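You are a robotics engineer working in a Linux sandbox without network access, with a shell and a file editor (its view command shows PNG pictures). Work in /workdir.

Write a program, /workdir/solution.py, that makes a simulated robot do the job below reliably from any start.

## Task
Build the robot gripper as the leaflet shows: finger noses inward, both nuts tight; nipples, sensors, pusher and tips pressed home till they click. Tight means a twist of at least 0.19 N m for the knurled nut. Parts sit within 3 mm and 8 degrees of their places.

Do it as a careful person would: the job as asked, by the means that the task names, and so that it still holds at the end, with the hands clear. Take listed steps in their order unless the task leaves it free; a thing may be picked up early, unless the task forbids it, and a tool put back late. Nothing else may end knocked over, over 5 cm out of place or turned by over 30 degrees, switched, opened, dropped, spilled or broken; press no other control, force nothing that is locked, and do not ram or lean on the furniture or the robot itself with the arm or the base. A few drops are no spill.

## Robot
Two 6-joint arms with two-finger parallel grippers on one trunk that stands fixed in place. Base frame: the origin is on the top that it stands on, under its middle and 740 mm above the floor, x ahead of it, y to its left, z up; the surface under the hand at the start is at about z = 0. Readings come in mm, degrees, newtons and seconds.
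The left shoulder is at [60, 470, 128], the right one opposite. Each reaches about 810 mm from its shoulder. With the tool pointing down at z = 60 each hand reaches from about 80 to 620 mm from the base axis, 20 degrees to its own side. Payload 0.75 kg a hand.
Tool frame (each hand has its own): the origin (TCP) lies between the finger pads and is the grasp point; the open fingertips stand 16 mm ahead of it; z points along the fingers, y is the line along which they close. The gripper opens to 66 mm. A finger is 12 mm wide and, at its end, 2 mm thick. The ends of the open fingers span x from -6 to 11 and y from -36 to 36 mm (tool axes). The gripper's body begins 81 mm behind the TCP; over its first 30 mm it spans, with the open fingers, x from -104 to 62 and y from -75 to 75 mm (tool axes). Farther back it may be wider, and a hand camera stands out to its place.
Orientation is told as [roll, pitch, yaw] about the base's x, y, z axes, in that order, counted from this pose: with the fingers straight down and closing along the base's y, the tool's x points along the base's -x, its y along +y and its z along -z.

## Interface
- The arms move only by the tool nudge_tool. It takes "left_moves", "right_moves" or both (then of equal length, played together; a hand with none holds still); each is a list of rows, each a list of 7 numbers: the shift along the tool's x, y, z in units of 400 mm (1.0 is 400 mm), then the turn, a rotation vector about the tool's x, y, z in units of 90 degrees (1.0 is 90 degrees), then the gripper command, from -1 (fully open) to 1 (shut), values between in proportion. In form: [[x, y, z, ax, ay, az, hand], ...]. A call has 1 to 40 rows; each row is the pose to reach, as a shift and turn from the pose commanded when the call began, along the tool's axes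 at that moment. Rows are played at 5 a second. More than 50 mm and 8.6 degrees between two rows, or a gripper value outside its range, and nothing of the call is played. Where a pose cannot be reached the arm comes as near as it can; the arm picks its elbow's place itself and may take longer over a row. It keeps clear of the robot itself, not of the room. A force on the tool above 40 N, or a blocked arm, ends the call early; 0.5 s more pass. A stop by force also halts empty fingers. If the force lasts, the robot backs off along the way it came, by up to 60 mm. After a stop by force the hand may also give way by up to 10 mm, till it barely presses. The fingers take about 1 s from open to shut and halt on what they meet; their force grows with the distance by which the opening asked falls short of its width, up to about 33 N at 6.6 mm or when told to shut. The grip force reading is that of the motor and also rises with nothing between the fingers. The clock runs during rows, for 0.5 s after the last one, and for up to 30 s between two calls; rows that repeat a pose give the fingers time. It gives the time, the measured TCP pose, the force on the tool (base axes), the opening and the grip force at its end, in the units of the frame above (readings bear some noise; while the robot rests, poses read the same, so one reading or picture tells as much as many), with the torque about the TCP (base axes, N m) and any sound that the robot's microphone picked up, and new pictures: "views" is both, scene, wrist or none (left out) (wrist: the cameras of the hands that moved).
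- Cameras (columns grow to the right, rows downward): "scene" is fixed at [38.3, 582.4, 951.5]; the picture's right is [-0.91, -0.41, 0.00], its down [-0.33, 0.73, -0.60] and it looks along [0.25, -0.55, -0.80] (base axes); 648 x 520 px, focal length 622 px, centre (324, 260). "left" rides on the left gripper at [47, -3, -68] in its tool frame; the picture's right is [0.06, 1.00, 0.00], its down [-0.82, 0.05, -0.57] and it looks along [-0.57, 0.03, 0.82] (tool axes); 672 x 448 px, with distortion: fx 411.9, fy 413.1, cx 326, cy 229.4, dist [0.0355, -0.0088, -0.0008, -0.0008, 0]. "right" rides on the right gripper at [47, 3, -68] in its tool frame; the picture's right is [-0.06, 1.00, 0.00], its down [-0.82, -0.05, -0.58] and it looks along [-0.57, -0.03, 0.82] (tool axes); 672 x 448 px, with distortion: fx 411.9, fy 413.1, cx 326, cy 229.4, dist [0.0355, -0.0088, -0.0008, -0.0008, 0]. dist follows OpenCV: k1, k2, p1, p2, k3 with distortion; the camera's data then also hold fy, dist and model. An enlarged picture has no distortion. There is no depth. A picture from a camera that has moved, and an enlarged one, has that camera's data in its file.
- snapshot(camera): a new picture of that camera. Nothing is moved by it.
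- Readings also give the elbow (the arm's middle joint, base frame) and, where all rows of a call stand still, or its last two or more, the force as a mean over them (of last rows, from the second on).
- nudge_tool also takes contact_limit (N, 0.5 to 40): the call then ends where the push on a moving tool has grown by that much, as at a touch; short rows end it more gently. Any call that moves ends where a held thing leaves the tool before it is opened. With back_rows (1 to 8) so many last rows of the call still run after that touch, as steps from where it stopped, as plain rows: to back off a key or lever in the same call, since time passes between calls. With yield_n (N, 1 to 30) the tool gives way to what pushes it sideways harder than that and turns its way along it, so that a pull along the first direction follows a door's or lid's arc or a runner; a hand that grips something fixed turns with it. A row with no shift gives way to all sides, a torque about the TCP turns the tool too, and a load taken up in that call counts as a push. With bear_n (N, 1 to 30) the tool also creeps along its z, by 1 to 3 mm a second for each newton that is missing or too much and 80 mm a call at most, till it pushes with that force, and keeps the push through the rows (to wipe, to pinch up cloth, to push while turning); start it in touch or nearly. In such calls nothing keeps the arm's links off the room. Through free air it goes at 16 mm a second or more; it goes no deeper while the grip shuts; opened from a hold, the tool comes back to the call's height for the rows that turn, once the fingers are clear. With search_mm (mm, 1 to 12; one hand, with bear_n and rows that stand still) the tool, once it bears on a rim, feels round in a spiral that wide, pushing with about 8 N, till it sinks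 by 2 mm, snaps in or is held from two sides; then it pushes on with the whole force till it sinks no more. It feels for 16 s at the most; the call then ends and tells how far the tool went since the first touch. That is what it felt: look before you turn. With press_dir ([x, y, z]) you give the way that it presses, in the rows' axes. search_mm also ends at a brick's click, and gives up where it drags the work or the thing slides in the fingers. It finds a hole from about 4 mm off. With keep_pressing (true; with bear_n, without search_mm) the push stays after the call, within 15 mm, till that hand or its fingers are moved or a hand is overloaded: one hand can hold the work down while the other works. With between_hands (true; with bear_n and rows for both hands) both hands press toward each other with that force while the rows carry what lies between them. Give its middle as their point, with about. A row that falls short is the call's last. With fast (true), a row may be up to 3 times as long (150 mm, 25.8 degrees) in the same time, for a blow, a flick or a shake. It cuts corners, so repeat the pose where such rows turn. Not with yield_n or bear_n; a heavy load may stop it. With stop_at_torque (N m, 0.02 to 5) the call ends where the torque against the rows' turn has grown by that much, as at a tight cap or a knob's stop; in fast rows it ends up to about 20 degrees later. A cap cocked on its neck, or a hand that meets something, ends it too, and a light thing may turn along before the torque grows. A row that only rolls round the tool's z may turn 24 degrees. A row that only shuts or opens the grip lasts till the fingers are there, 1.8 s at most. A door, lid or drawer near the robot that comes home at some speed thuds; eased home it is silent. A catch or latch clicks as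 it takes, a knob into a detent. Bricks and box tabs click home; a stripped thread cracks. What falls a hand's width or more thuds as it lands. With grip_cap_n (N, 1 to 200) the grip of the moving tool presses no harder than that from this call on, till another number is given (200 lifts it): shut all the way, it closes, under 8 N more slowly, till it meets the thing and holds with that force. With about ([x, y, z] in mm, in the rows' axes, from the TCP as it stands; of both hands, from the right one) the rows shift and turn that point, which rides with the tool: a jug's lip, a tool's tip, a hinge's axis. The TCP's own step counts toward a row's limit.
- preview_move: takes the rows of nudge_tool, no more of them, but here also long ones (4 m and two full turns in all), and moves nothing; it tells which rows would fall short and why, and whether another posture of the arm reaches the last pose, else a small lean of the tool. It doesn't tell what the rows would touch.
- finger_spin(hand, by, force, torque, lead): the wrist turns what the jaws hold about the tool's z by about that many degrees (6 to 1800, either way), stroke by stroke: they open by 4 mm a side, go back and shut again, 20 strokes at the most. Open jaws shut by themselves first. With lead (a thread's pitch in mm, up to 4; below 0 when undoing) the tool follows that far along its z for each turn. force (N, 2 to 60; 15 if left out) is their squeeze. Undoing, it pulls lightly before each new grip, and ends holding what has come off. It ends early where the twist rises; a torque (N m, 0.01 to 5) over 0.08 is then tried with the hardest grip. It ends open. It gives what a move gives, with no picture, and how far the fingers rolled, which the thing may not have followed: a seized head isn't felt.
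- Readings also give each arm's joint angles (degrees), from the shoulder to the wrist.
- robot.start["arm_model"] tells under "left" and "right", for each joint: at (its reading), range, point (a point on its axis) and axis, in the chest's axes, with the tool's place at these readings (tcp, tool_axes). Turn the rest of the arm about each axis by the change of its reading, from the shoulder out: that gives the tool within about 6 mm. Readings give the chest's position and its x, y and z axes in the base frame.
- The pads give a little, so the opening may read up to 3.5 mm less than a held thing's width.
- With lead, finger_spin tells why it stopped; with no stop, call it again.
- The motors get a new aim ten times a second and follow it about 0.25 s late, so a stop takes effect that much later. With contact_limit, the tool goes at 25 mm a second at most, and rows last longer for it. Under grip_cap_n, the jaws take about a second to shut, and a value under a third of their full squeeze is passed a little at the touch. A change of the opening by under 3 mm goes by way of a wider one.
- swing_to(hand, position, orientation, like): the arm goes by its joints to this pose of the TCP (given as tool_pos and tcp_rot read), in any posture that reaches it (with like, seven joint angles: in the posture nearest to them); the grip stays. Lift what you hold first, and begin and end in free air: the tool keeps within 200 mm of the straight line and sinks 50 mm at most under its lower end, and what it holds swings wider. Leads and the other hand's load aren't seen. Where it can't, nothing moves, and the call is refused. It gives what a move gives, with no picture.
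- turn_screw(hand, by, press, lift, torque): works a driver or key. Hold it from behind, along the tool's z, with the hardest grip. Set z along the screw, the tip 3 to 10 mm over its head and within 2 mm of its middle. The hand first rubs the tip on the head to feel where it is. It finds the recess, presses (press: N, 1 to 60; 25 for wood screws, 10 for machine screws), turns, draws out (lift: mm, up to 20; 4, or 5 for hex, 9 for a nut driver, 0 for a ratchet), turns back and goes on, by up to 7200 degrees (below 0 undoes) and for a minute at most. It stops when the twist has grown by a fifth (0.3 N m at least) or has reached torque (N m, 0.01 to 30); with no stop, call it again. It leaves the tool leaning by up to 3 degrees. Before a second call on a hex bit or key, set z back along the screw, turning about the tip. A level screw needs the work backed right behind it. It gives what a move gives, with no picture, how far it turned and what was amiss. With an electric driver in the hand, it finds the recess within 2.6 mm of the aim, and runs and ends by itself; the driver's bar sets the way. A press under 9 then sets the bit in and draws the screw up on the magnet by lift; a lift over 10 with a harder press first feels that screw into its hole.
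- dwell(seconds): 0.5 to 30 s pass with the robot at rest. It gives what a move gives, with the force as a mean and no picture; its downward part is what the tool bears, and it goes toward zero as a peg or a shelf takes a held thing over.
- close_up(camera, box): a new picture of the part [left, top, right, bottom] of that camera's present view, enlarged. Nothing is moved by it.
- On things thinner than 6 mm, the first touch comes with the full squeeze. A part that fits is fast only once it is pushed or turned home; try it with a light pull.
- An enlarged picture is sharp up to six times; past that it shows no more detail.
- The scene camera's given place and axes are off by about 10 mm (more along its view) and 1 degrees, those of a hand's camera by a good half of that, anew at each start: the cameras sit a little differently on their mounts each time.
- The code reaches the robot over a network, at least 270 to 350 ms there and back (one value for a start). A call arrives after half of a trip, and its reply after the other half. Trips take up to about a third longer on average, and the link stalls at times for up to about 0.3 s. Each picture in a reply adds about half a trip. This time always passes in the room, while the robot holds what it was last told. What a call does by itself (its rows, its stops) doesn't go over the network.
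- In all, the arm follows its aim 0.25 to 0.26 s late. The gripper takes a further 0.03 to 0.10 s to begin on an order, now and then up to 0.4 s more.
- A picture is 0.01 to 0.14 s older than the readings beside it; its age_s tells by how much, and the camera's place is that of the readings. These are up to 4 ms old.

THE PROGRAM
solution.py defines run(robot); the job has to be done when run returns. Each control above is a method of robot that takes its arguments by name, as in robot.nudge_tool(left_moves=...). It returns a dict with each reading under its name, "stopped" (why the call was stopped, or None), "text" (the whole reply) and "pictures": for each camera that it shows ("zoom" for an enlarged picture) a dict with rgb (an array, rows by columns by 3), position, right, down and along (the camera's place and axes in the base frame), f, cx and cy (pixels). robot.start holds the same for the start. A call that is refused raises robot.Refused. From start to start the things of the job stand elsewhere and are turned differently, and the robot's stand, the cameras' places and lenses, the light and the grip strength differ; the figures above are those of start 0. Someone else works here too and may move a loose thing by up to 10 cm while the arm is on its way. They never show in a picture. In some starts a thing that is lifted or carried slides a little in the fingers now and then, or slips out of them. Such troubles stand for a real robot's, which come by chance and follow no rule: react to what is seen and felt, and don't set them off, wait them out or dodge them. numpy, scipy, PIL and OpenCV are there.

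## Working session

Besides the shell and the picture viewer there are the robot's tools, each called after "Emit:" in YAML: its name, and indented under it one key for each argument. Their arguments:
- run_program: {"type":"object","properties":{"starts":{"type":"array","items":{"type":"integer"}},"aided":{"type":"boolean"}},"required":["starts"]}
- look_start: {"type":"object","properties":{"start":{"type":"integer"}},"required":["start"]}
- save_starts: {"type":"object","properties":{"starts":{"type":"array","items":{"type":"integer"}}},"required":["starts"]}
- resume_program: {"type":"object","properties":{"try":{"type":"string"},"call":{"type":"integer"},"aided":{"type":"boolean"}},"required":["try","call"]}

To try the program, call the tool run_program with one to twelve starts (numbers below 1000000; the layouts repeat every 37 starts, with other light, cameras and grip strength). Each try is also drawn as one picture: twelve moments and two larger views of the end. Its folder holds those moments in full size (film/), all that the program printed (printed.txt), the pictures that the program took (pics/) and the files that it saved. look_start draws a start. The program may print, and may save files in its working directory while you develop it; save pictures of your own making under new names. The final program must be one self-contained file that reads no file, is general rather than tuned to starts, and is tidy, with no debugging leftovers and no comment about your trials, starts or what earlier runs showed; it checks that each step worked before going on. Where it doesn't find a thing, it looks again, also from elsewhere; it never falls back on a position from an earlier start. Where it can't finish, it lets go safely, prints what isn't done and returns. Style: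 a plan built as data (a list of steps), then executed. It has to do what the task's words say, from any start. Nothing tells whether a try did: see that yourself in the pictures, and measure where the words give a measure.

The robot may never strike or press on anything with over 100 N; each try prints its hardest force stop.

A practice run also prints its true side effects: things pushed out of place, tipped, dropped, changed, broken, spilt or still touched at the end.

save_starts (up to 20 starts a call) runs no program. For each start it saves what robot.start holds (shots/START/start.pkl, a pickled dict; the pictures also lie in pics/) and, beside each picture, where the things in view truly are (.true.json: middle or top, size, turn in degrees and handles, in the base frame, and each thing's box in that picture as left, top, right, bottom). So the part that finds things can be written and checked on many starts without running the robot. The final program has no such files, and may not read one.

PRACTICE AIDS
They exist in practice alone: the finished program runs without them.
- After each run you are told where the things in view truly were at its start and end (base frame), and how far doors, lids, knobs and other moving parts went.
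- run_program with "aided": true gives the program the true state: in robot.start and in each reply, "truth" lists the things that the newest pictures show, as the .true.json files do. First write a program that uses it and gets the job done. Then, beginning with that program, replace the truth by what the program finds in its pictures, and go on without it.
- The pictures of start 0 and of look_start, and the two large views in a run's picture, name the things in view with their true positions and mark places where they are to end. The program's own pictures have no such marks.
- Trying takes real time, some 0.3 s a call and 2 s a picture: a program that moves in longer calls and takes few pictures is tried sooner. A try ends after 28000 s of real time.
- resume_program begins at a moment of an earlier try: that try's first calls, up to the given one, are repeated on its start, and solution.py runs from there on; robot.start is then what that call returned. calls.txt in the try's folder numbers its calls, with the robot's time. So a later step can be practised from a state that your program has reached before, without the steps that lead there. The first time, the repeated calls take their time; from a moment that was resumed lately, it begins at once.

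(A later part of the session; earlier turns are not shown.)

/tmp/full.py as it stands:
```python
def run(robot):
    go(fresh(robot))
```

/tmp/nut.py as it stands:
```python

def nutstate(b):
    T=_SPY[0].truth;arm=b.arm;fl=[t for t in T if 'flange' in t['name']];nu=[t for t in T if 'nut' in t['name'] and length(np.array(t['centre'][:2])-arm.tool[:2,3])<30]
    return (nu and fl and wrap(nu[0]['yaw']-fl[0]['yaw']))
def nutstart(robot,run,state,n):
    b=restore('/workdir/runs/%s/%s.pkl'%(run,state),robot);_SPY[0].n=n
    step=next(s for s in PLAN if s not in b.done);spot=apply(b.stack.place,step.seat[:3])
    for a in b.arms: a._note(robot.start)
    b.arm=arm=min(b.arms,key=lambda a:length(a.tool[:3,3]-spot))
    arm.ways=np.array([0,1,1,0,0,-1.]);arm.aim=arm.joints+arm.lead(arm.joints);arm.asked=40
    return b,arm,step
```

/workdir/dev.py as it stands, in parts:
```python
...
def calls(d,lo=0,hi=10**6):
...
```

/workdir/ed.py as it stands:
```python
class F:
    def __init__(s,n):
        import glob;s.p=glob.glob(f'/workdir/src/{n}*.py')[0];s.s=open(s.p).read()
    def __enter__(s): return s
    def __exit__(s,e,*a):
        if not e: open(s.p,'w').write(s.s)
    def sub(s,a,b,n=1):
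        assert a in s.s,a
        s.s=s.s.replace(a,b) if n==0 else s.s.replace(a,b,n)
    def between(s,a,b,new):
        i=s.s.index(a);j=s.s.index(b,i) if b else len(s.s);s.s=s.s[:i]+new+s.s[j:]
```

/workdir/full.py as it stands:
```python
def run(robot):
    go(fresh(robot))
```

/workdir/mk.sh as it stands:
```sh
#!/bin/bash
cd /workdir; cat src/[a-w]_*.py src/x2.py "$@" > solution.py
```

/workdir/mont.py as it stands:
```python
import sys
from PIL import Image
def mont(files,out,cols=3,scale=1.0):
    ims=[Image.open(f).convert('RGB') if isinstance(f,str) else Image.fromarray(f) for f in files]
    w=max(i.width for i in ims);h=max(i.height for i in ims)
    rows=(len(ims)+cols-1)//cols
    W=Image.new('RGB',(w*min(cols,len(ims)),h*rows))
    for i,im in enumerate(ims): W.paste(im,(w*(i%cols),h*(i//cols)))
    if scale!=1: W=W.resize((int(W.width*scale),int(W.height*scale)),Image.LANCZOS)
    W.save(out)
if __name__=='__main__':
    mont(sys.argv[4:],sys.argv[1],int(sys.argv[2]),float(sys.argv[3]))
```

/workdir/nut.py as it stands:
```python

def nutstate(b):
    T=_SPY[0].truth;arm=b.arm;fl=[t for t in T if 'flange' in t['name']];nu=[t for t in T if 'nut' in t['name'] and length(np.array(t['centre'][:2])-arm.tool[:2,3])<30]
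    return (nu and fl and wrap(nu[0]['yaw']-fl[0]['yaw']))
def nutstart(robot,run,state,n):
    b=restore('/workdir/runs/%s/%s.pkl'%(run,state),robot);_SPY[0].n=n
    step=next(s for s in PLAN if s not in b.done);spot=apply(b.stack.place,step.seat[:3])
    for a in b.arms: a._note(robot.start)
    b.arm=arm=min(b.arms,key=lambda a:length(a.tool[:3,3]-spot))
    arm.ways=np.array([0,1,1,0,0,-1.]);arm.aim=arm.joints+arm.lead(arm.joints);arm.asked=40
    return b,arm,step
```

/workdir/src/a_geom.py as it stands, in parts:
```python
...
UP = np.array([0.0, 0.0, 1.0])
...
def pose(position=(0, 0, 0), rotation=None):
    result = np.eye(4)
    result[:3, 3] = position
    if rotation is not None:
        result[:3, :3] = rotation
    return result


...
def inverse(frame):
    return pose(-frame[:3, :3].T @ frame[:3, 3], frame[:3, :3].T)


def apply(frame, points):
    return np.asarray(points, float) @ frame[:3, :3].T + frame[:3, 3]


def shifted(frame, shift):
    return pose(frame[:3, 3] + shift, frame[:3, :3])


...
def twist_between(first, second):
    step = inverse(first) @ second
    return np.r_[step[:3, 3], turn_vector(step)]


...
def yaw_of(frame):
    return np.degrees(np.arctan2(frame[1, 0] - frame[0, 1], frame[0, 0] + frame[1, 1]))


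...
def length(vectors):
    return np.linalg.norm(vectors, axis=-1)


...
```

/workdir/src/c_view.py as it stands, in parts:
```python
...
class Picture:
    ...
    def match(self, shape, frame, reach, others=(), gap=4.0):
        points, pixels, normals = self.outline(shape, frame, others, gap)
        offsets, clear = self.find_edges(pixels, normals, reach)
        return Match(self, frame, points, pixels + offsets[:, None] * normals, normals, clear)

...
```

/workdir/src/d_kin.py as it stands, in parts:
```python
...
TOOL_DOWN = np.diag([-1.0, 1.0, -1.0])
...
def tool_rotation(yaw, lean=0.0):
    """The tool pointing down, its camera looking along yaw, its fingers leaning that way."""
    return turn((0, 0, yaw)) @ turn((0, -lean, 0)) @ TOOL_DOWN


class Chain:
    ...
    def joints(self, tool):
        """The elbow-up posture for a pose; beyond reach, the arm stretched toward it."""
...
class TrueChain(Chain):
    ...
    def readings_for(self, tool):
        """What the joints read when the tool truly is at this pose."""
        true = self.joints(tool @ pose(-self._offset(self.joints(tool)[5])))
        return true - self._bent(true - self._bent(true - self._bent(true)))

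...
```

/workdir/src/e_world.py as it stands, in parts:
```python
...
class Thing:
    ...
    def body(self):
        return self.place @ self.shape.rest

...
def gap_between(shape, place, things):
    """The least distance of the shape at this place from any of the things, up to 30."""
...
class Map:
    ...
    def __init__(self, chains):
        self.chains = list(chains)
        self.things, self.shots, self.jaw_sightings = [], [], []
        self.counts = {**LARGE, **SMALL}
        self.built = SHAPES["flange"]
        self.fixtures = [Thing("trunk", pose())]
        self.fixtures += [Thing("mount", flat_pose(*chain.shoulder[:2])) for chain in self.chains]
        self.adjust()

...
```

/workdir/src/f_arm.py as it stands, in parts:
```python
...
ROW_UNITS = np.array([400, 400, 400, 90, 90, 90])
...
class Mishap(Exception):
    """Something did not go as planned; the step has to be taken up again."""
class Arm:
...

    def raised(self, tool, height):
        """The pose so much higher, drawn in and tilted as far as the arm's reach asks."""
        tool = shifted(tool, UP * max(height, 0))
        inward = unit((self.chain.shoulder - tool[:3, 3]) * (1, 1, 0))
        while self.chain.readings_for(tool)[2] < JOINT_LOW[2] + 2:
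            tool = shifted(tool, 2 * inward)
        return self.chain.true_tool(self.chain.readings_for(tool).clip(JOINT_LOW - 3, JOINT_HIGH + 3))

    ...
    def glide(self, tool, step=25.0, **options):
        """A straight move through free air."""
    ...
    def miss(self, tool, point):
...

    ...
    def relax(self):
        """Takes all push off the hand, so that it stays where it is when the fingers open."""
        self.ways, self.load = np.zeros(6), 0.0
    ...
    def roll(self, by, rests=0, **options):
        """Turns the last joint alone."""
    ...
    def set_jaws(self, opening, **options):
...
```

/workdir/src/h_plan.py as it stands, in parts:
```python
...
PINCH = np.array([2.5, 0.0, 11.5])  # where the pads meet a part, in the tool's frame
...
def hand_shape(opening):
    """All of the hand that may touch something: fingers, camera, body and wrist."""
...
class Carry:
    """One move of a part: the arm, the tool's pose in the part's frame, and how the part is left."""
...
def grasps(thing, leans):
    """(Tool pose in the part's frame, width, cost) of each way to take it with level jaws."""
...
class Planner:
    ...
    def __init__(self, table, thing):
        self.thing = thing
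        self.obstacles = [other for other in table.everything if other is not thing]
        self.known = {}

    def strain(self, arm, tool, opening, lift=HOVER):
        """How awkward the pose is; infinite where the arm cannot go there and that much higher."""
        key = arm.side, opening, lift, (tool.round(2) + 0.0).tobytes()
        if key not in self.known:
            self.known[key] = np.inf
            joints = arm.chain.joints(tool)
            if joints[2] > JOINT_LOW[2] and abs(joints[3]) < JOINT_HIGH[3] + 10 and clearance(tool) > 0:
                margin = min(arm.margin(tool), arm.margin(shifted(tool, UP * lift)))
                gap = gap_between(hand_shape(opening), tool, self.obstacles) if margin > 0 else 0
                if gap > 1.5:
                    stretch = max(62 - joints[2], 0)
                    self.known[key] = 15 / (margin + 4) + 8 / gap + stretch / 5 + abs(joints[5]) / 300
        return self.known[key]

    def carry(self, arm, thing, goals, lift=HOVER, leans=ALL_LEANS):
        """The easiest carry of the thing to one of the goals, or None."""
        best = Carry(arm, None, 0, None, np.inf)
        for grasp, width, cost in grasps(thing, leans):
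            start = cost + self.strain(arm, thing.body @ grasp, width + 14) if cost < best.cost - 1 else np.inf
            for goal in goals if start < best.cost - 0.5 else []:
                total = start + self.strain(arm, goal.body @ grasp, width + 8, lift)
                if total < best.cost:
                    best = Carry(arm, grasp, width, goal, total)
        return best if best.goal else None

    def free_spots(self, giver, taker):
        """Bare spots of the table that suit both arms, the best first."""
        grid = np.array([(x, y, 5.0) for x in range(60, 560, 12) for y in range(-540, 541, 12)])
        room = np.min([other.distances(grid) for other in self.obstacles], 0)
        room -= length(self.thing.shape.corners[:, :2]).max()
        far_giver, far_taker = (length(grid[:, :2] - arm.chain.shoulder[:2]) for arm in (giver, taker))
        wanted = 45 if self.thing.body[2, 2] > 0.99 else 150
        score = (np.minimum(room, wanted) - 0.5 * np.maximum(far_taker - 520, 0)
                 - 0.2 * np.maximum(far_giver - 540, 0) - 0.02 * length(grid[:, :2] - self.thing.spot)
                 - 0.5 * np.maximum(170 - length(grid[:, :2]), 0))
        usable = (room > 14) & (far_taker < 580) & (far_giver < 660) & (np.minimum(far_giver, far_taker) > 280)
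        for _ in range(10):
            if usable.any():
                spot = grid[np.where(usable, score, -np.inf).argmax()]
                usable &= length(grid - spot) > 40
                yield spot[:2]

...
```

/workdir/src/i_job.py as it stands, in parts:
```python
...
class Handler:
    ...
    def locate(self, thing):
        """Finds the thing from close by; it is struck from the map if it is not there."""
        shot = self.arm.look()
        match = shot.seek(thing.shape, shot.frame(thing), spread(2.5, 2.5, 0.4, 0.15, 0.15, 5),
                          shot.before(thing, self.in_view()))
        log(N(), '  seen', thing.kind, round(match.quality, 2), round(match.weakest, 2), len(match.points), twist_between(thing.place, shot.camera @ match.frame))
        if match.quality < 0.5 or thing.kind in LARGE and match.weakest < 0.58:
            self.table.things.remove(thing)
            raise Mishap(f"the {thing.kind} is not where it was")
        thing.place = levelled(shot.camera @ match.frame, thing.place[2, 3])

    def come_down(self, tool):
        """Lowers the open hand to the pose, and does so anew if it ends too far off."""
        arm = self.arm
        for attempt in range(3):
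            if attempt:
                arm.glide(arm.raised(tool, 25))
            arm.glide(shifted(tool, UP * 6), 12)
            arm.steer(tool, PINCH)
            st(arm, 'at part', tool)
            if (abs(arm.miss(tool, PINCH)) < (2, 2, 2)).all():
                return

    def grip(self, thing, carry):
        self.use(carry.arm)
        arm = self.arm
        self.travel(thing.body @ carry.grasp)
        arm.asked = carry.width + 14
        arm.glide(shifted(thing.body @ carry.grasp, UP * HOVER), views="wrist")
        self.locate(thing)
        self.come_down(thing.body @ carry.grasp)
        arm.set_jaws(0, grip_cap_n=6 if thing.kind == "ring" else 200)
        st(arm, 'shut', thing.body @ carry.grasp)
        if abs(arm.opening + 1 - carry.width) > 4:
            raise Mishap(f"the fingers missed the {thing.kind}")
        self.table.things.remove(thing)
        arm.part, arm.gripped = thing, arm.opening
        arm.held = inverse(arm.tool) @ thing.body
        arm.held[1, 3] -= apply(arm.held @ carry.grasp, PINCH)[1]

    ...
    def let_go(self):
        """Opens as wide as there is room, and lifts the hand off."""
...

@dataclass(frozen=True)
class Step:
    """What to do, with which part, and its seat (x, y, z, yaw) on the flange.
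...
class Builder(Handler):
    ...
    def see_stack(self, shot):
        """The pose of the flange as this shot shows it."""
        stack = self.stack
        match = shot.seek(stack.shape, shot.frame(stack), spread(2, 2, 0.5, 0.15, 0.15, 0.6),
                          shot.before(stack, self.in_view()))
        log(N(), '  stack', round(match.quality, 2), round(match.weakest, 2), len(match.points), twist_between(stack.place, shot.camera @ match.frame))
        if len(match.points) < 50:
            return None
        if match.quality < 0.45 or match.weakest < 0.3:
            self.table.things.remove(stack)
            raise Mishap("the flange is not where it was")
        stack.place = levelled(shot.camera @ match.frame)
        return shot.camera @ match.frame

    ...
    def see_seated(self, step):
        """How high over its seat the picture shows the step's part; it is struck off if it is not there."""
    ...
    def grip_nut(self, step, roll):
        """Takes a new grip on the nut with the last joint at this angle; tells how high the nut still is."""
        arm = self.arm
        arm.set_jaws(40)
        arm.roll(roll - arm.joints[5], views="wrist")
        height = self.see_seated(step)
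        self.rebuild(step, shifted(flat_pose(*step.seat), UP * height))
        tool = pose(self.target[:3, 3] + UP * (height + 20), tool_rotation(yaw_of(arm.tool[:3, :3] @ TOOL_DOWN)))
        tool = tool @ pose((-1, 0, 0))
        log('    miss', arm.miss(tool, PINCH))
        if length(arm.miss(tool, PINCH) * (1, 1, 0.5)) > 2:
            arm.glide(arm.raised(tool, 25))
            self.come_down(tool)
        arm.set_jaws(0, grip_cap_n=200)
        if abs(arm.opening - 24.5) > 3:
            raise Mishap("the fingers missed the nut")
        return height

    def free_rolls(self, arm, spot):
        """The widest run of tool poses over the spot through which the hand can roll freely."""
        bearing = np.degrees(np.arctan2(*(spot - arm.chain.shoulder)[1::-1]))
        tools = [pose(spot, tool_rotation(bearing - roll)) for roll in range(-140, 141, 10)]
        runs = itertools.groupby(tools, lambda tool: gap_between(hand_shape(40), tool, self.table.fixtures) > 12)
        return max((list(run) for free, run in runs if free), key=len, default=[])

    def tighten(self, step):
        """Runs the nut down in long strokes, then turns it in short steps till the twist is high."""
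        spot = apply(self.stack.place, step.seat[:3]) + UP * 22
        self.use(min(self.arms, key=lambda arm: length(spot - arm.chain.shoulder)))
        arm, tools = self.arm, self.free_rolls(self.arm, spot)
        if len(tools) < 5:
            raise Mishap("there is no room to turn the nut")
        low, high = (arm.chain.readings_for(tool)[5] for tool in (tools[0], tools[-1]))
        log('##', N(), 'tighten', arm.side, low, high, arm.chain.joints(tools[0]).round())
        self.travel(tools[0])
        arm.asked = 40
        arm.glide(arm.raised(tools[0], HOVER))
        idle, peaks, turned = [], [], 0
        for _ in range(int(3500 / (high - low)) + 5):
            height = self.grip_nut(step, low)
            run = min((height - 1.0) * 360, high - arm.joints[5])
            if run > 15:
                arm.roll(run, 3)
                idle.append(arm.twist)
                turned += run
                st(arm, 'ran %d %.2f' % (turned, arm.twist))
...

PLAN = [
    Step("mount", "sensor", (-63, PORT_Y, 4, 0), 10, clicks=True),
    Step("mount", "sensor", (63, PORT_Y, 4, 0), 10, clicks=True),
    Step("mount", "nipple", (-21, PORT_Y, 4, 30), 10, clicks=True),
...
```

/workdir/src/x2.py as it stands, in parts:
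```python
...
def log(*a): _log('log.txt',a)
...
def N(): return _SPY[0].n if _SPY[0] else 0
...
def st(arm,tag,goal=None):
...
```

```bash
cd /workdir && grep "^>>\|HEARD" runs/042*/log.txt
```

```text
>> slow [ 2.9 0.3 19.6] nut 144.0 [26, 17, 18, 23, 31, 39, 38, 33, 32, 34, 25, 26] walk [ 0.3 -1.5 -0.4] 24.8
>> slow [ 3.8 -0.2 26.4] nut 140.0 [28, 22, 22, 17, 29, 42, 47, 46, 42, 41, 40, 24] walk [-3.3 -5.3 -0.1] 24.5
>> slow [ 2.2 -0. 29.5] nut 138.0 [27, 29, 25, 24, 21, 25, 34, 42, 37, 32, 23, 27] walk [-0.6 -2.2 -0.3] 25.0
>> slow [ 3.3 -0.1 16. ] nut 112.0 [14, 15, 19, 25, 22, 24, 20, 18, 18, 33, 36, 23] walk [ 0.9 -2.1 -0.4] 24.8
>> quick [ 3.5 -0. 19.9] nut 112.0 0.3678747059383201 walk [ 1.2 -4.1 -0. ] 24.8
>> a move was refused (row 1 steps farther than a row can; nothing moved)
>> fast [ 2.6 -0.1 20.1] nut 112.0 0.17027288022588663 walk [0. 0. 0.] 25.0
```

```bash
cd /workdir && python3 - <<'E'
from dev import *
o=''
for n,nm,k,r in calls('042_start2'):
    if r['pictures']: o+='\n%d yaw %s '%(n,[t['yaw'] for t in r['truth'] if 'nut' in t['name'] or 'flange' in t['name']])
    elif nm=='nudge_tool' and k['left_moves'][-1][6]==1 and 660<n<725: o+=' %.1f/%d'%(r['left_opening']-24,r['left_wrist_force'][2])
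print(o);print([t for t in calls('042_start2',600,670)[1][3]['truth'] if 'nut' in t['name']])
E
```

```text
646 yaw [-68.0, 78.0, 18.0]  1.0/-2 1.0/-5 0.8/-3
664 yaw [-68.0, 76.0, 18.0] 
666 yaw [-68.0, 76.0, 18.0]  1.0/5 1.0/1 1.0/-1 0.8/1 0.7/0 0.5/0 0.5/-5 0.3/-5 0.5/-5 0.7/-5 0.7/-6 0.8/-3 0.8/-3 0.5/-3
684 yaw [-68.0, 72.0, 18.0] 
686 yaw [-68.0, 72.0, 18.0]  1.0/1 1.0/-5 1.0/-1 1.0/-2 0.8/0 0.7/-2 0.5/-2 0.5/-1 0.5/-2 0.5/-3 0.7/-2 0.8/0 1.0/-1 1.0/-1
704 yaw [-68.0, 70.0, 18.0] 
706 yaw [-68.0, 70.0, 18.0]  0.8/5 0.8/-1 0.8/0 0.8/-2 0.8/-3 0.8/0 0.8/0 0.8/-1 0.8/-3 0.8/-1 0.8/-1 1.0/-1 1.0/-1 0.8/-2
724 yaw [-68.0, 44.0, 18.0] 
726 yaw [-68.0, 44.0, 18.0] 
733 yaw [-68.0, 44.0, 18.0] 
735 yaw [-68.0, 44.0, 18.0] 
741 yaw [-68.0, 44.0, 18.0] 
743 yaw [-68.0, 44.0, 18.0] 
[{'name': 'knurled nut', 'centre': [335.0, 223.0, 70.0], 'size': [26.0, 26.0, 18.0], 'yaw': 78.0, 'tilt': 0, 'foot_top_z': [61.0, 79.0]}, {'name': 'knurled nut', 'centre': [575.0, -168.0, 9.0], 'size': [26.0, 26.0, 18.0], 'yaw': 18.0, 'tilt': 0, 'foot_top_z': [0.0, 18.0]}]
```

```bash
cd /workdir && cat >> nut.py <<'E'
def regrip(b,step,z,x=-3,roll=0):
    arm=b.arm
    arm.set_jaws(40);arm.glide(shifted(arm.tool,UP*8));arm.roll(roll-arm.joints[5],views='wrist');b.see_seated(step)
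    tool=pose(b.target[:3,3]+UP*z,tool_rotation(yaw_of(arm.tool[:3,:3]@TOOL_DOWN)))@pose((x,0,0))
    arm.glide(arm.raised(tool,25));b.come_down(tool);arm.set_jaws(0);arm.relax()
    return round((inverse(arm.tool)@b.target)[2,3],1)
def sweep(b,tag,by,n):
    arm=b.arm;o=[]
    for i in range(n):
        arm.roll(by,2,**({'views':'wrist'} if i%3==2 else {}));o.append(round(100*arm.twist))
        if i%3==2: o.append('@%d'%(nutstate(b)%360))
    log('>>',tag,*o)
E
cat > /tmp/t.py <<'E'
def run(robot):
    b,arm,step=nutstart(robot,'037_start2','s525',750)
    for z,by,n in ((26,-5,12),(15.5,-5,12),(26,-5,12),(26,5,12),(26,5,12),(26,5,12),(15.5,5,12)):
        sweep(b,regrip(b,step,z),by,n)
E
./mk.sh nut.py /tmp/t.py
```

```text
(no output)
```

Emit:
resume_program:
  try: "042_start2"
  call: 750
  aided: true

```text
refused: call: 1 to 749 in that try
```

```bash
cd /workdir && grep "^>>\|HEARD" runs/043*/log.txt
```

```text
grep: runs/043*/log.txt: No such file or directory
```

Emit:
resume_program:
  try: "042_start2"
  call: 749
  aided: true

```text
start 2: the program crashed; ended at 1531 s after 2 calls; force stops 0; side effects: none; picture: runs/043_start2/film.png
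truly, at the start (base frame, mm): gripper flange middle [345.0, 143.0, 37.0], turned -68.0 degrees; dowel pin middle [207.0, -48.0, 15.0], turned 113.0 degrees; dowel pin middle [166.0, -52.0, 15.0], turned -163.0 degrees; orange cushion ring middle [184.0, 67.0, 5.0], turned -164.0 degrees; yellow housing middle [182.0, 335.0, 12.0], turned -116.0 degrees; piston middle [433.0, -169.0, 24.0], turned -47.0 degrees; blue guide plate middle [321.0, 453.0, 7.0], turned -88.0 degrees; jaw slide middle [320.0, -279.0, 18.0], turned 90.0 degrees; jaw slide middle [143.0, -4.0, 18.0], turned -87.0 degrees; black cover plate middle [508.0, 438.0, 5.0], turned 130.0 degrees; gripper finger middle [513.0, 226.0, 24.0], turned 3.0 degrees; gripper finger middle [529.0, -236.0, 24.0], turned 104.0 degrees; brass hose nipple middle [124.0, -242.0, 17.0], turned -147.0 degrees; brass hose nipple middle [512.0, -112.0, 17.0], turned 137.0 degrees; green sensor middle [412.0, -79.0, 18.0], turned -174.0 degrees; green sensor middle [402.0, -26.0, 18.0], turned 34.0 degrees
truly, at the end (base frame, mm): gripper flange middle [343.0, 146.0, 37.0], turned -68.0 degrees; yellow housing middle [363.0, 154.0, 26.0], turned -68.0 degrees; piston middle [363.0, 155.0, 48.0], turned 77.0 degrees; blue guide plate middle [363.0, 155.0, 45.0], turned -68.0 degrees; jaw slide middle [351.0, 185.0, 60.0], turned 112.0 degrees; jaw slide middle [375.0, 125.0, 60.0], turned -68.0 degrees; black cover plate middle [363.0, 155.0, 56.0], turned 112.0 degrees; gripper finger middle [513.0, 226.0, 24.0], turned 3.0 degrees; gripper finger middle [529.0, -236.0, 24.0], turned 104.0 degrees; brass hose nipple middle [321.0, 115.0, 21.0], turned -68.0 degrees; brass hose nipple middle [306.0, 154.0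, 21.0], turned 172.0 degrees; green sensor middle [337.0, 76.0, 22.0], turned -170.0 degrees; green sensor middle [290.0, 193.0, 22.0], turned 102.0 degrees; knurled nut middle [336.0, 223.0, 70.0], turned 44.0 degrees; knurled nut middle [575.0, -168.0, 9.0], turned 18.0 degrees; white pusher middle [363.0, 155.0, 72.0], turned 89.0 degrees
Traceback (most recent call last):
  File "solution.py", line 2125, in run
    sweep(b,regrip(b,step,z),by,n)
            ~~~~~~^^^^^^^^^^
  File "solution.py", line 2112, in regrip
    arm.set_jaws(40);arm.glide(shifted(arm.tool,UP*8));arm.roll(roll-arm.joints[5],views='wrist');b.see_seated(step)
                     ~~~~~~~~~^^^^^^^^^^^^^^^^^^^^^^^^
  File "solution.py", line 1227, in glide
    self.play(path + path[-1:], **options)
    ~~~~~~~~~^^^^^^^^^^^^^^^^^^^^^^^^^^^^^
  File "solution.py", line 1217, in play
    self._send(twists[1:], **options)
    ~~~~~~~~~~^^^^^^^^^^^^^^^^^^^^^^^
  File "solution.py", line 1148, in _send
    self._call("nudge_tool", **{self.side + "_moves": rows}, **options)
    ~~~~~~~~~~^^^^^^^^^^^^^^^^^^^^^^^^^^^^^^^^^^^^^^^^^^^^^^^^^^^^^^^^^
  File "solution.py", line 1143, in _call
    raise Mishap(self.reply["stopped"])
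<run_path>.Mishap: stopped in row 2 (left hand): the held thing left the tool; the commanded pose is now the measured one
```

```bash
cd /workdir && grep "^>>\|HEARD" runs/043*/log.txt
```

```text
grep: runs/043*/log.txt: No such file or directory
```

```bash
cd /workdir && sed -i 's/,750)/,751)/' /tmp/t.py && ./mk.sh nut.py /tmp/t.py
```

```text
(no output)
```

Emit:
resume_program:
  try: "043_start2"
  call: 751
  aided: true

```text
start 2: the program ran to its end; ended at 1742 s after 140 calls; force stops 0; side effects: gripper cover is still touched; gripper nut0 is still touched; picture: runs/044_start2/film.png
truly, at the start (base frame, mm): gripper flange middle [345.0, 143.0, 37.0], turned -68.0 degrees; dowel pin middle [207.0, -48.0, 15.0], turned 113.0 degrees; dowel pin middle [166.0, -52.0, 15.0], turned -163.0 degrees; orange cushion ring middle [184.0, 67.0, 5.0], turned -164.0 degrees; yellow housing middle [182.0, 335.0, 12.0], turned -116.0 degrees; piston middle [433.0, -169.0, 24.0], turned -47.0 degrees; blue guide plate middle [321.0, 453.0, 7.0], turned -88.0 degrees; jaw slide middle [320.0, -279.0, 18.0], turned 90.0 degrees; jaw slide middle [143.0, -4.0, 18.0], turned -87.0 degrees; black cover plate middle [508.0, 438.0, 5.0], turned 130.0 degrees; gripper finger middle [513.0, 226.0, 24.0], turned 3.0 degrees; gripper finger middle [529.0, -236.0, 24.0], turned 104.0 degrees; brass hose nipple middle [124.0, -242.0, 17.0], turned -147.0 degrees; brass hose nipple middle [512.0, -112.0, 17.0], turned 137.0 degrees; green sensor middle [412.0, -79.0, 18.0], turned -174.0 degrees; green sensor middle [402.0, -26.0, 18.0], turned 34.0 degrees
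truly, at the end (base frame, mm): gripper flange middle [343.0, 146.0, 37.0], turned -68.0 degrees; yellow housing middle [363.0, 154.0, 26.0], turned -68.0 degrees; blue guide plate middle [363.0, 154.0, 45.0], turned -68.0 degrees; jaw slide middle [352.0, 185.0, 60.0], turned 112.0 degrees; jaw slide middle [376.0, 124.0, 60.0], turned -68.0 degrees; black cover plate middle [363.0, 155.0, 56.0], turned 112.0 degrees; gripper finger middle [513.0, 226.0, 24.0], turned 3.0 degrees; gripper finger middle [529.0, -236.0, 24.0], turned 104.0 degrees; brass hose nipple middle [321.0, 115.0, 21.0], turned -68.0 degrees; brass hose nipple middle [306.0, 154.0, 21.0], turned 172.0 degrees; green sensor middle [337.0, 76.0, 22.0], turned -170.0 degrees; green sensor middle [290.0, 193.0, 22.0], turned 102.0 degrees; knurled nut middle [336.0, 223.0, 70.0], turned 18.0 degrees; knurled nut middle [575.0, -168.0, 9.0], turned 18.0 degrees; white pusher middle [364.0, 155.0, 72.0], turned 89.0 degrees; red finger tip middle [207.0, 23.0, 10.0], turned 76.0 degrees
```

```bash
cd /workdir && grep "^>>\|HEARD" runs/044*/log.txt
```

```text
>> 25.0 -24 -14 -30 @112 -40 -34 -33 @113 -29 -12 -27 @113 -38 -38 -29 @114
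>> 16.3 -17 -13 -13 @129 -19 -11 -16 @144 -17 -9 -11 @159 -13 -20 -14 @174
>> 25.8 -11 -16 -16 @188 -15 -15 -13 @203 -13 -11 -12 @218 -10 -11 -12 @233
>> 25.4 11 13 13 @218 10 9 14 @203 13 16 12 @188 12 11 16 @173
>> 25.6 17 23 23 @159 26 21 18 @157 34 27 44 @147 42 36 33 @144
>> 24.2 19 15 30 @144 40 40 29 @142 28 22 27 @142 43 40 39 @141
>> 16.2 13 8 19 @129 25 18 15 @115 19 23 31 @100 19 17 23 @87
```

```bash
cd /workdir
python3 - <<'E'
from ed import F
with F('f_') as f:
    f.sub('''    def raised(self''','''    def crowding(self, tool):
        """How deep the hand is in the zones round the trunk and its own mount where it may be held off."""
        hand = apply(tool, (0, 0, -50))[:2]
        return max(135 - length(hand), 195 - length(hand - self.chain.shoulder[:2]), 0)

    def is_held_off(self, tool):
        """Whether the robot would keep the hand from this pose to guard its own body."""
        if not self.crowding(tool):
            return False
        twist = twist_between(self.chain.tool(self.aim), self.chain.tool(self.chain.readings_for(tool)))
        reply = self.robot.preview_move(**{self.side + "_moves": [(twist / ROW_UNITS).tolist() + [0.0]]})
        return "no clear posture" in reply["text"]

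    def raised(self''')
with F('e_') as f:
    f.sub('self.things, self.shots, self.jaw_sightings = [], [], []','self.things, self.shots, self.jaw_sightings, self.failed_grasps = [], [], [], []')
with F('h_') as f:
    f.sub('''        self.known = {}
''','''        self.failed_grasps = table.failed_grasps
        self.known, self.asked = {}, {}
''')
    f.sub('''                    self.known[key] = 15 / (margin + 4) + 8 / gap + stretch / 5 + abs(joints[5]) / 300
        return self.known[key]
''','''                    failures = sum(length(twist_between(tool, failed)) < 20 for failed in self.failed_grasps)
                    self.known[key] = (15 / (margin + 4) + 8 / gap + stretch / 5 + abs(joints[5]) / 300
                                       + arm.crowding(tool) ** 2 / 600 + 4 * failures)
        return self.known[key]

    def is_allowed(self, arm, tool):
        """Whether the robot lets the hand come down to this pose."""
        key = arm.side, (tool.round(2) + 0.0).tobytes()
        if key not in self.asked:
            self.asked[key] = not any(arm.is_held_off(arm.raised(tool, height)) for height in (0, 30, 70))
        return self.asked[key]
''')
    f.between('        best = Carry(arm, None','    def free_spots','''        best = Carry(arm, None, 0, None, np.inf)
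        for grasp, width, cost in grasps(thing, leans):
            start = cost + self.strain(arm, thing.body @ grasp, width + 14) if cost < best.cost - 1 else np.inf
            for goal in goals if start < best.cost - 0.5 else []:
                total = start + self.strain(arm, goal.body @ grasp, width + 8, lift)
                if total < best.cost and all(self.is_allowed(arm, end.body @ grasp) for end in (thing, goal)):
                    best = Carry(arm, grasp, width, goal, total)
        return best if best.goal else None

''')
with F('i_') as f:
    f.sub('''            if (abs(arm.miss(tool, PINCH)) < (2, 2, 2)).all():
                return
''','''            if abs(arm.miss(tool, PINCH)).max() < 2 + attempt:
                return
        raise Mishap("the hand does not get there")
''')
    f.sub('''        self.locate(thing)
        self.come_down(thing.body @ carry.grasp)
''','''        self.table.failed_grasps.append(thing.body @ carry.grasp)
        self.locate(thing)
        self.come_down(thing.body @ carry.grasp)
''')
    f.sub('''        self.table.things.remove(thing)
        arm.part, arm.gripped''','''        self.table.failed_grasps.pop()
        self.table.things.remove(thing)
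        arm.part, arm.gripped''')
    f.sub('match.quality < 0.45 or match.weakest < 0.3','match.quality < 0.4 or match.weakest < 0.28')
    f.sub('UP * (height + 20)','UP * (height + 26)');f.sub('tool = tool @ pose((-1, 0, 0))','tool = tool @ pose((-1.5, 0, 0))')
    f.sub('UP * 22\n','UP * 28\n')
    f.sub('lambda tool: gap_between(hand_shape(40), tool, self.table.fixtures) > 12)','''lambda tool: not arm.is_held_off(tool)
                                 and gap_between(hand_shape(40), tool, self.table.fixtures) > 12)''')
    f.between('        idle, peaks, turned','\n\nPLAN = [','''        idle, rises, slips = [0.1], [0.0] * 3, 0
        for _ in range(int(3500 / (high - low)) + 5):
            height = self.grip_nut(step, low)
            run = min((height - 1.0) * 360, high - arm.joints[5])
            if run > 15 and not slips:
                arm.roll(run, 2)
                idle.append(arm.twist)
                st(arm, 'ran %d %.2f' % (run, arm.twist))
            stroke = list(self.wring(high, np.median(idle)))
            log(N(), '  wrung', np.round(np.array(stroke) * 100).astype(int))
            rises = sorted(rises + stroke)
            slips += max(stroke, default=0) > TIGHT
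            if rises[-3] > 1.5 * TIGHT or slips == 4:
                break
        log('   TIGHT', np.round(rises[-4:], 2), round(np.median(idle), 2), slips, arm.reply[arm.side + '_finger_force'])
        self.let_go()
        if rises[-3] > 1.15 * TIGHT and self.see_seated(step) < 2.5:
            self.done.add(step)
''')
    f.sub('''    def tighten(self''','''    def wring(self, high, idle):
        """Turns the held nut on in short steps, till the fingers walk off it; yields its twist at each."""
        arm, peak, start, firm = self.arm, 0.0, None, 0
        while arm.joints[5] < high - 10 and firm < 3:
            if peak < 0.09:
                start = arm.tool
            elif length(arm.miss(start, PINCH * UP)[:2]) > 3.5:
                return
            arm.roll(15 if peak < 0.09 else 4, 2)
            peak = max(peak, arm.twist - idle)
            firm += arm.twist - idle > 1.5 * TIGHT
            yield arm.twist - idle

    def tighten(self''')
    f.sub('''@dataclass(frozen=True)
class Step:''','''TIGHT = 0.19  # N m


@dataclass(frozen=True)
class Step:''')
E
./mk.sh full.py; grep -v "TRUTH" runs/037_start9/log.txt | grep -B9 -A1 "NOT SEATED \[ 2.78" | cut -c1-125;  grep -B7 "NOT SEATED" runs/037_start3/log.txt | head -8 | cut -c1-125; grep -B2 -A1 "HEARD pop" runs/037_start9/log.txt | cut -c1-125
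```

```text
191 held 0.97 53 [-0.27 0.41 0.31 0.24 0.21 0. ]
194 held 0.96 54 [ 0.1 -0.17 0.01 0.04 0. 0. ]
194 stack 0.91 0.87 231 [-1.65 1.82 0.75 0.33 -0.07 0.14]
195 held 0.95 54 [ 0.02 -0.02 0.08 0.15 0.05 0. ]
195 stack 0.85 0.8 583 [ 1.08 -1.12 2.82 -0.08 0.19 0.35]
196 r level 7 miss [-1.4 -0.4 -0.6] [-0.3 -0.7 -0. ] F [-0.2, -2.2, 2.1] open 6.6
197 r level 3 miss [ 0.4 -0. -0.3] [-0.2 -1.3 -0.1] F [1.7, 0.4, 2.5] open 6.6
198 r level -4 miss [ 2.9 -0.1 3.9] [ 0.4 -0.5 0. ] F [-0.6, 0.9, 5.5] open 6.6
199 r rubbed miss [ 2.8 -1.1 -0.4] [ 0.3 0.3 -0.5] F [-3.2, -4.9, 5.5] open 6.6
NOT SEATED [ 2.78 -1.14 10.64]
201 held 0.96 53 [ 0.07 -0.09 0.12 -0.32 -0.28 -0. ]
553 stack 0.83 0.78 710 [-2.43 0.58 -0.67 0.43 0.37 -0.23]
554 held 0.88 144 [-0.06 0.04 0.05 0.12 0.01 -0. ]
554 stack 0.82 0.74 830 [ 0.54 -0.26 -0.4 0.54 0.24 0.03]
555 r level 7 miss [-0.6 -0.2 -0.9] [-0.1 0.1 0.1] F [1.5, 1.4, 1.9] open 24.5
556 r level 3 miss [ 0.3 -0.2 0.4] [-0. -0. -0.4] F [1.8, 2.3, 2.3] open 24.5
557 r level -4 miss [1.2 2.2 5.1] [ 0.7 -0.4 -0.4] F [3.0, 4.0, 9.6] open 24.5
558 r rubbed miss [-0.5 3.2 1. ] [ 0.7 -0.6 -0. ] F [0.9, 1.3, 7.2] open 24.5
NOT SEATED [-0.46 3.17 8. ]
124 held 0.9 111 [ 0.46 -0.84 0.4 -4.23 -2.27 -0.57]
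SEATED 0 [ 0.06 0.29 -0.31]
125 HEARD pop
126 r open pos [218. 21.4 33.3] F [1.2, 4.0, -2.1] open 32.6
```

```bash
cd /workdir && ls && wc -l src/*.py solution.py && cat mk.sh && cat rep.sh
```

```text
an1.py
an10.py
an11.py
an12.py
an13.py
an14.py
an15.py
an16.py
an17.py
an18.py
an19.py
an2.py
an20.py
an21.py
an22.py
an23.py
an24.py
an25.py
an26.py
an3.py
an4.py
an5.py
an6.py
an7.py
an8.py
an9.py
dev.py
dry.py
ed.py
full.py
log2.txt
mk.sh
mont.py
nut.py
pics
pics.py
rep.sh
runs
sf2.py
shapefit.py
shots
solution.py
src
src_old1
src_old2
start0
stats.py
sv.py
   277 src/a_geom.py
    94 src/b_parts.py
   247 src/c_view.py
   127 src/d_kin.py
   345 src/e_world.py
   205 src/f_arm.py
    21 src/g_survey.py
   206 src/h_plan.py
   537 src/i_job.py
    75 src/x2.py
  2136 solution.py
  4270 total
#!/bin/bash
cd /workdir; cat src/[a-w]_*.py src/x2.py "$@" > solution.py
#!/bin/bash
for d in /workdir/runs/$1_start*; do echo "-- $(basename $d) $(grep '=== STEP' $d/log.txt | tail -1 | cut -d' ' -f8-)"; grep -h "^!!\|HEARD\|NOT SEATED\|AGAIN\|LOOSE\|FAILED\|ALL DONE\|CRASH\|TRUTH odd\|missing \['" $d/log.txt | cut -c1-${2:-110} | head -${3:-14}; done
```

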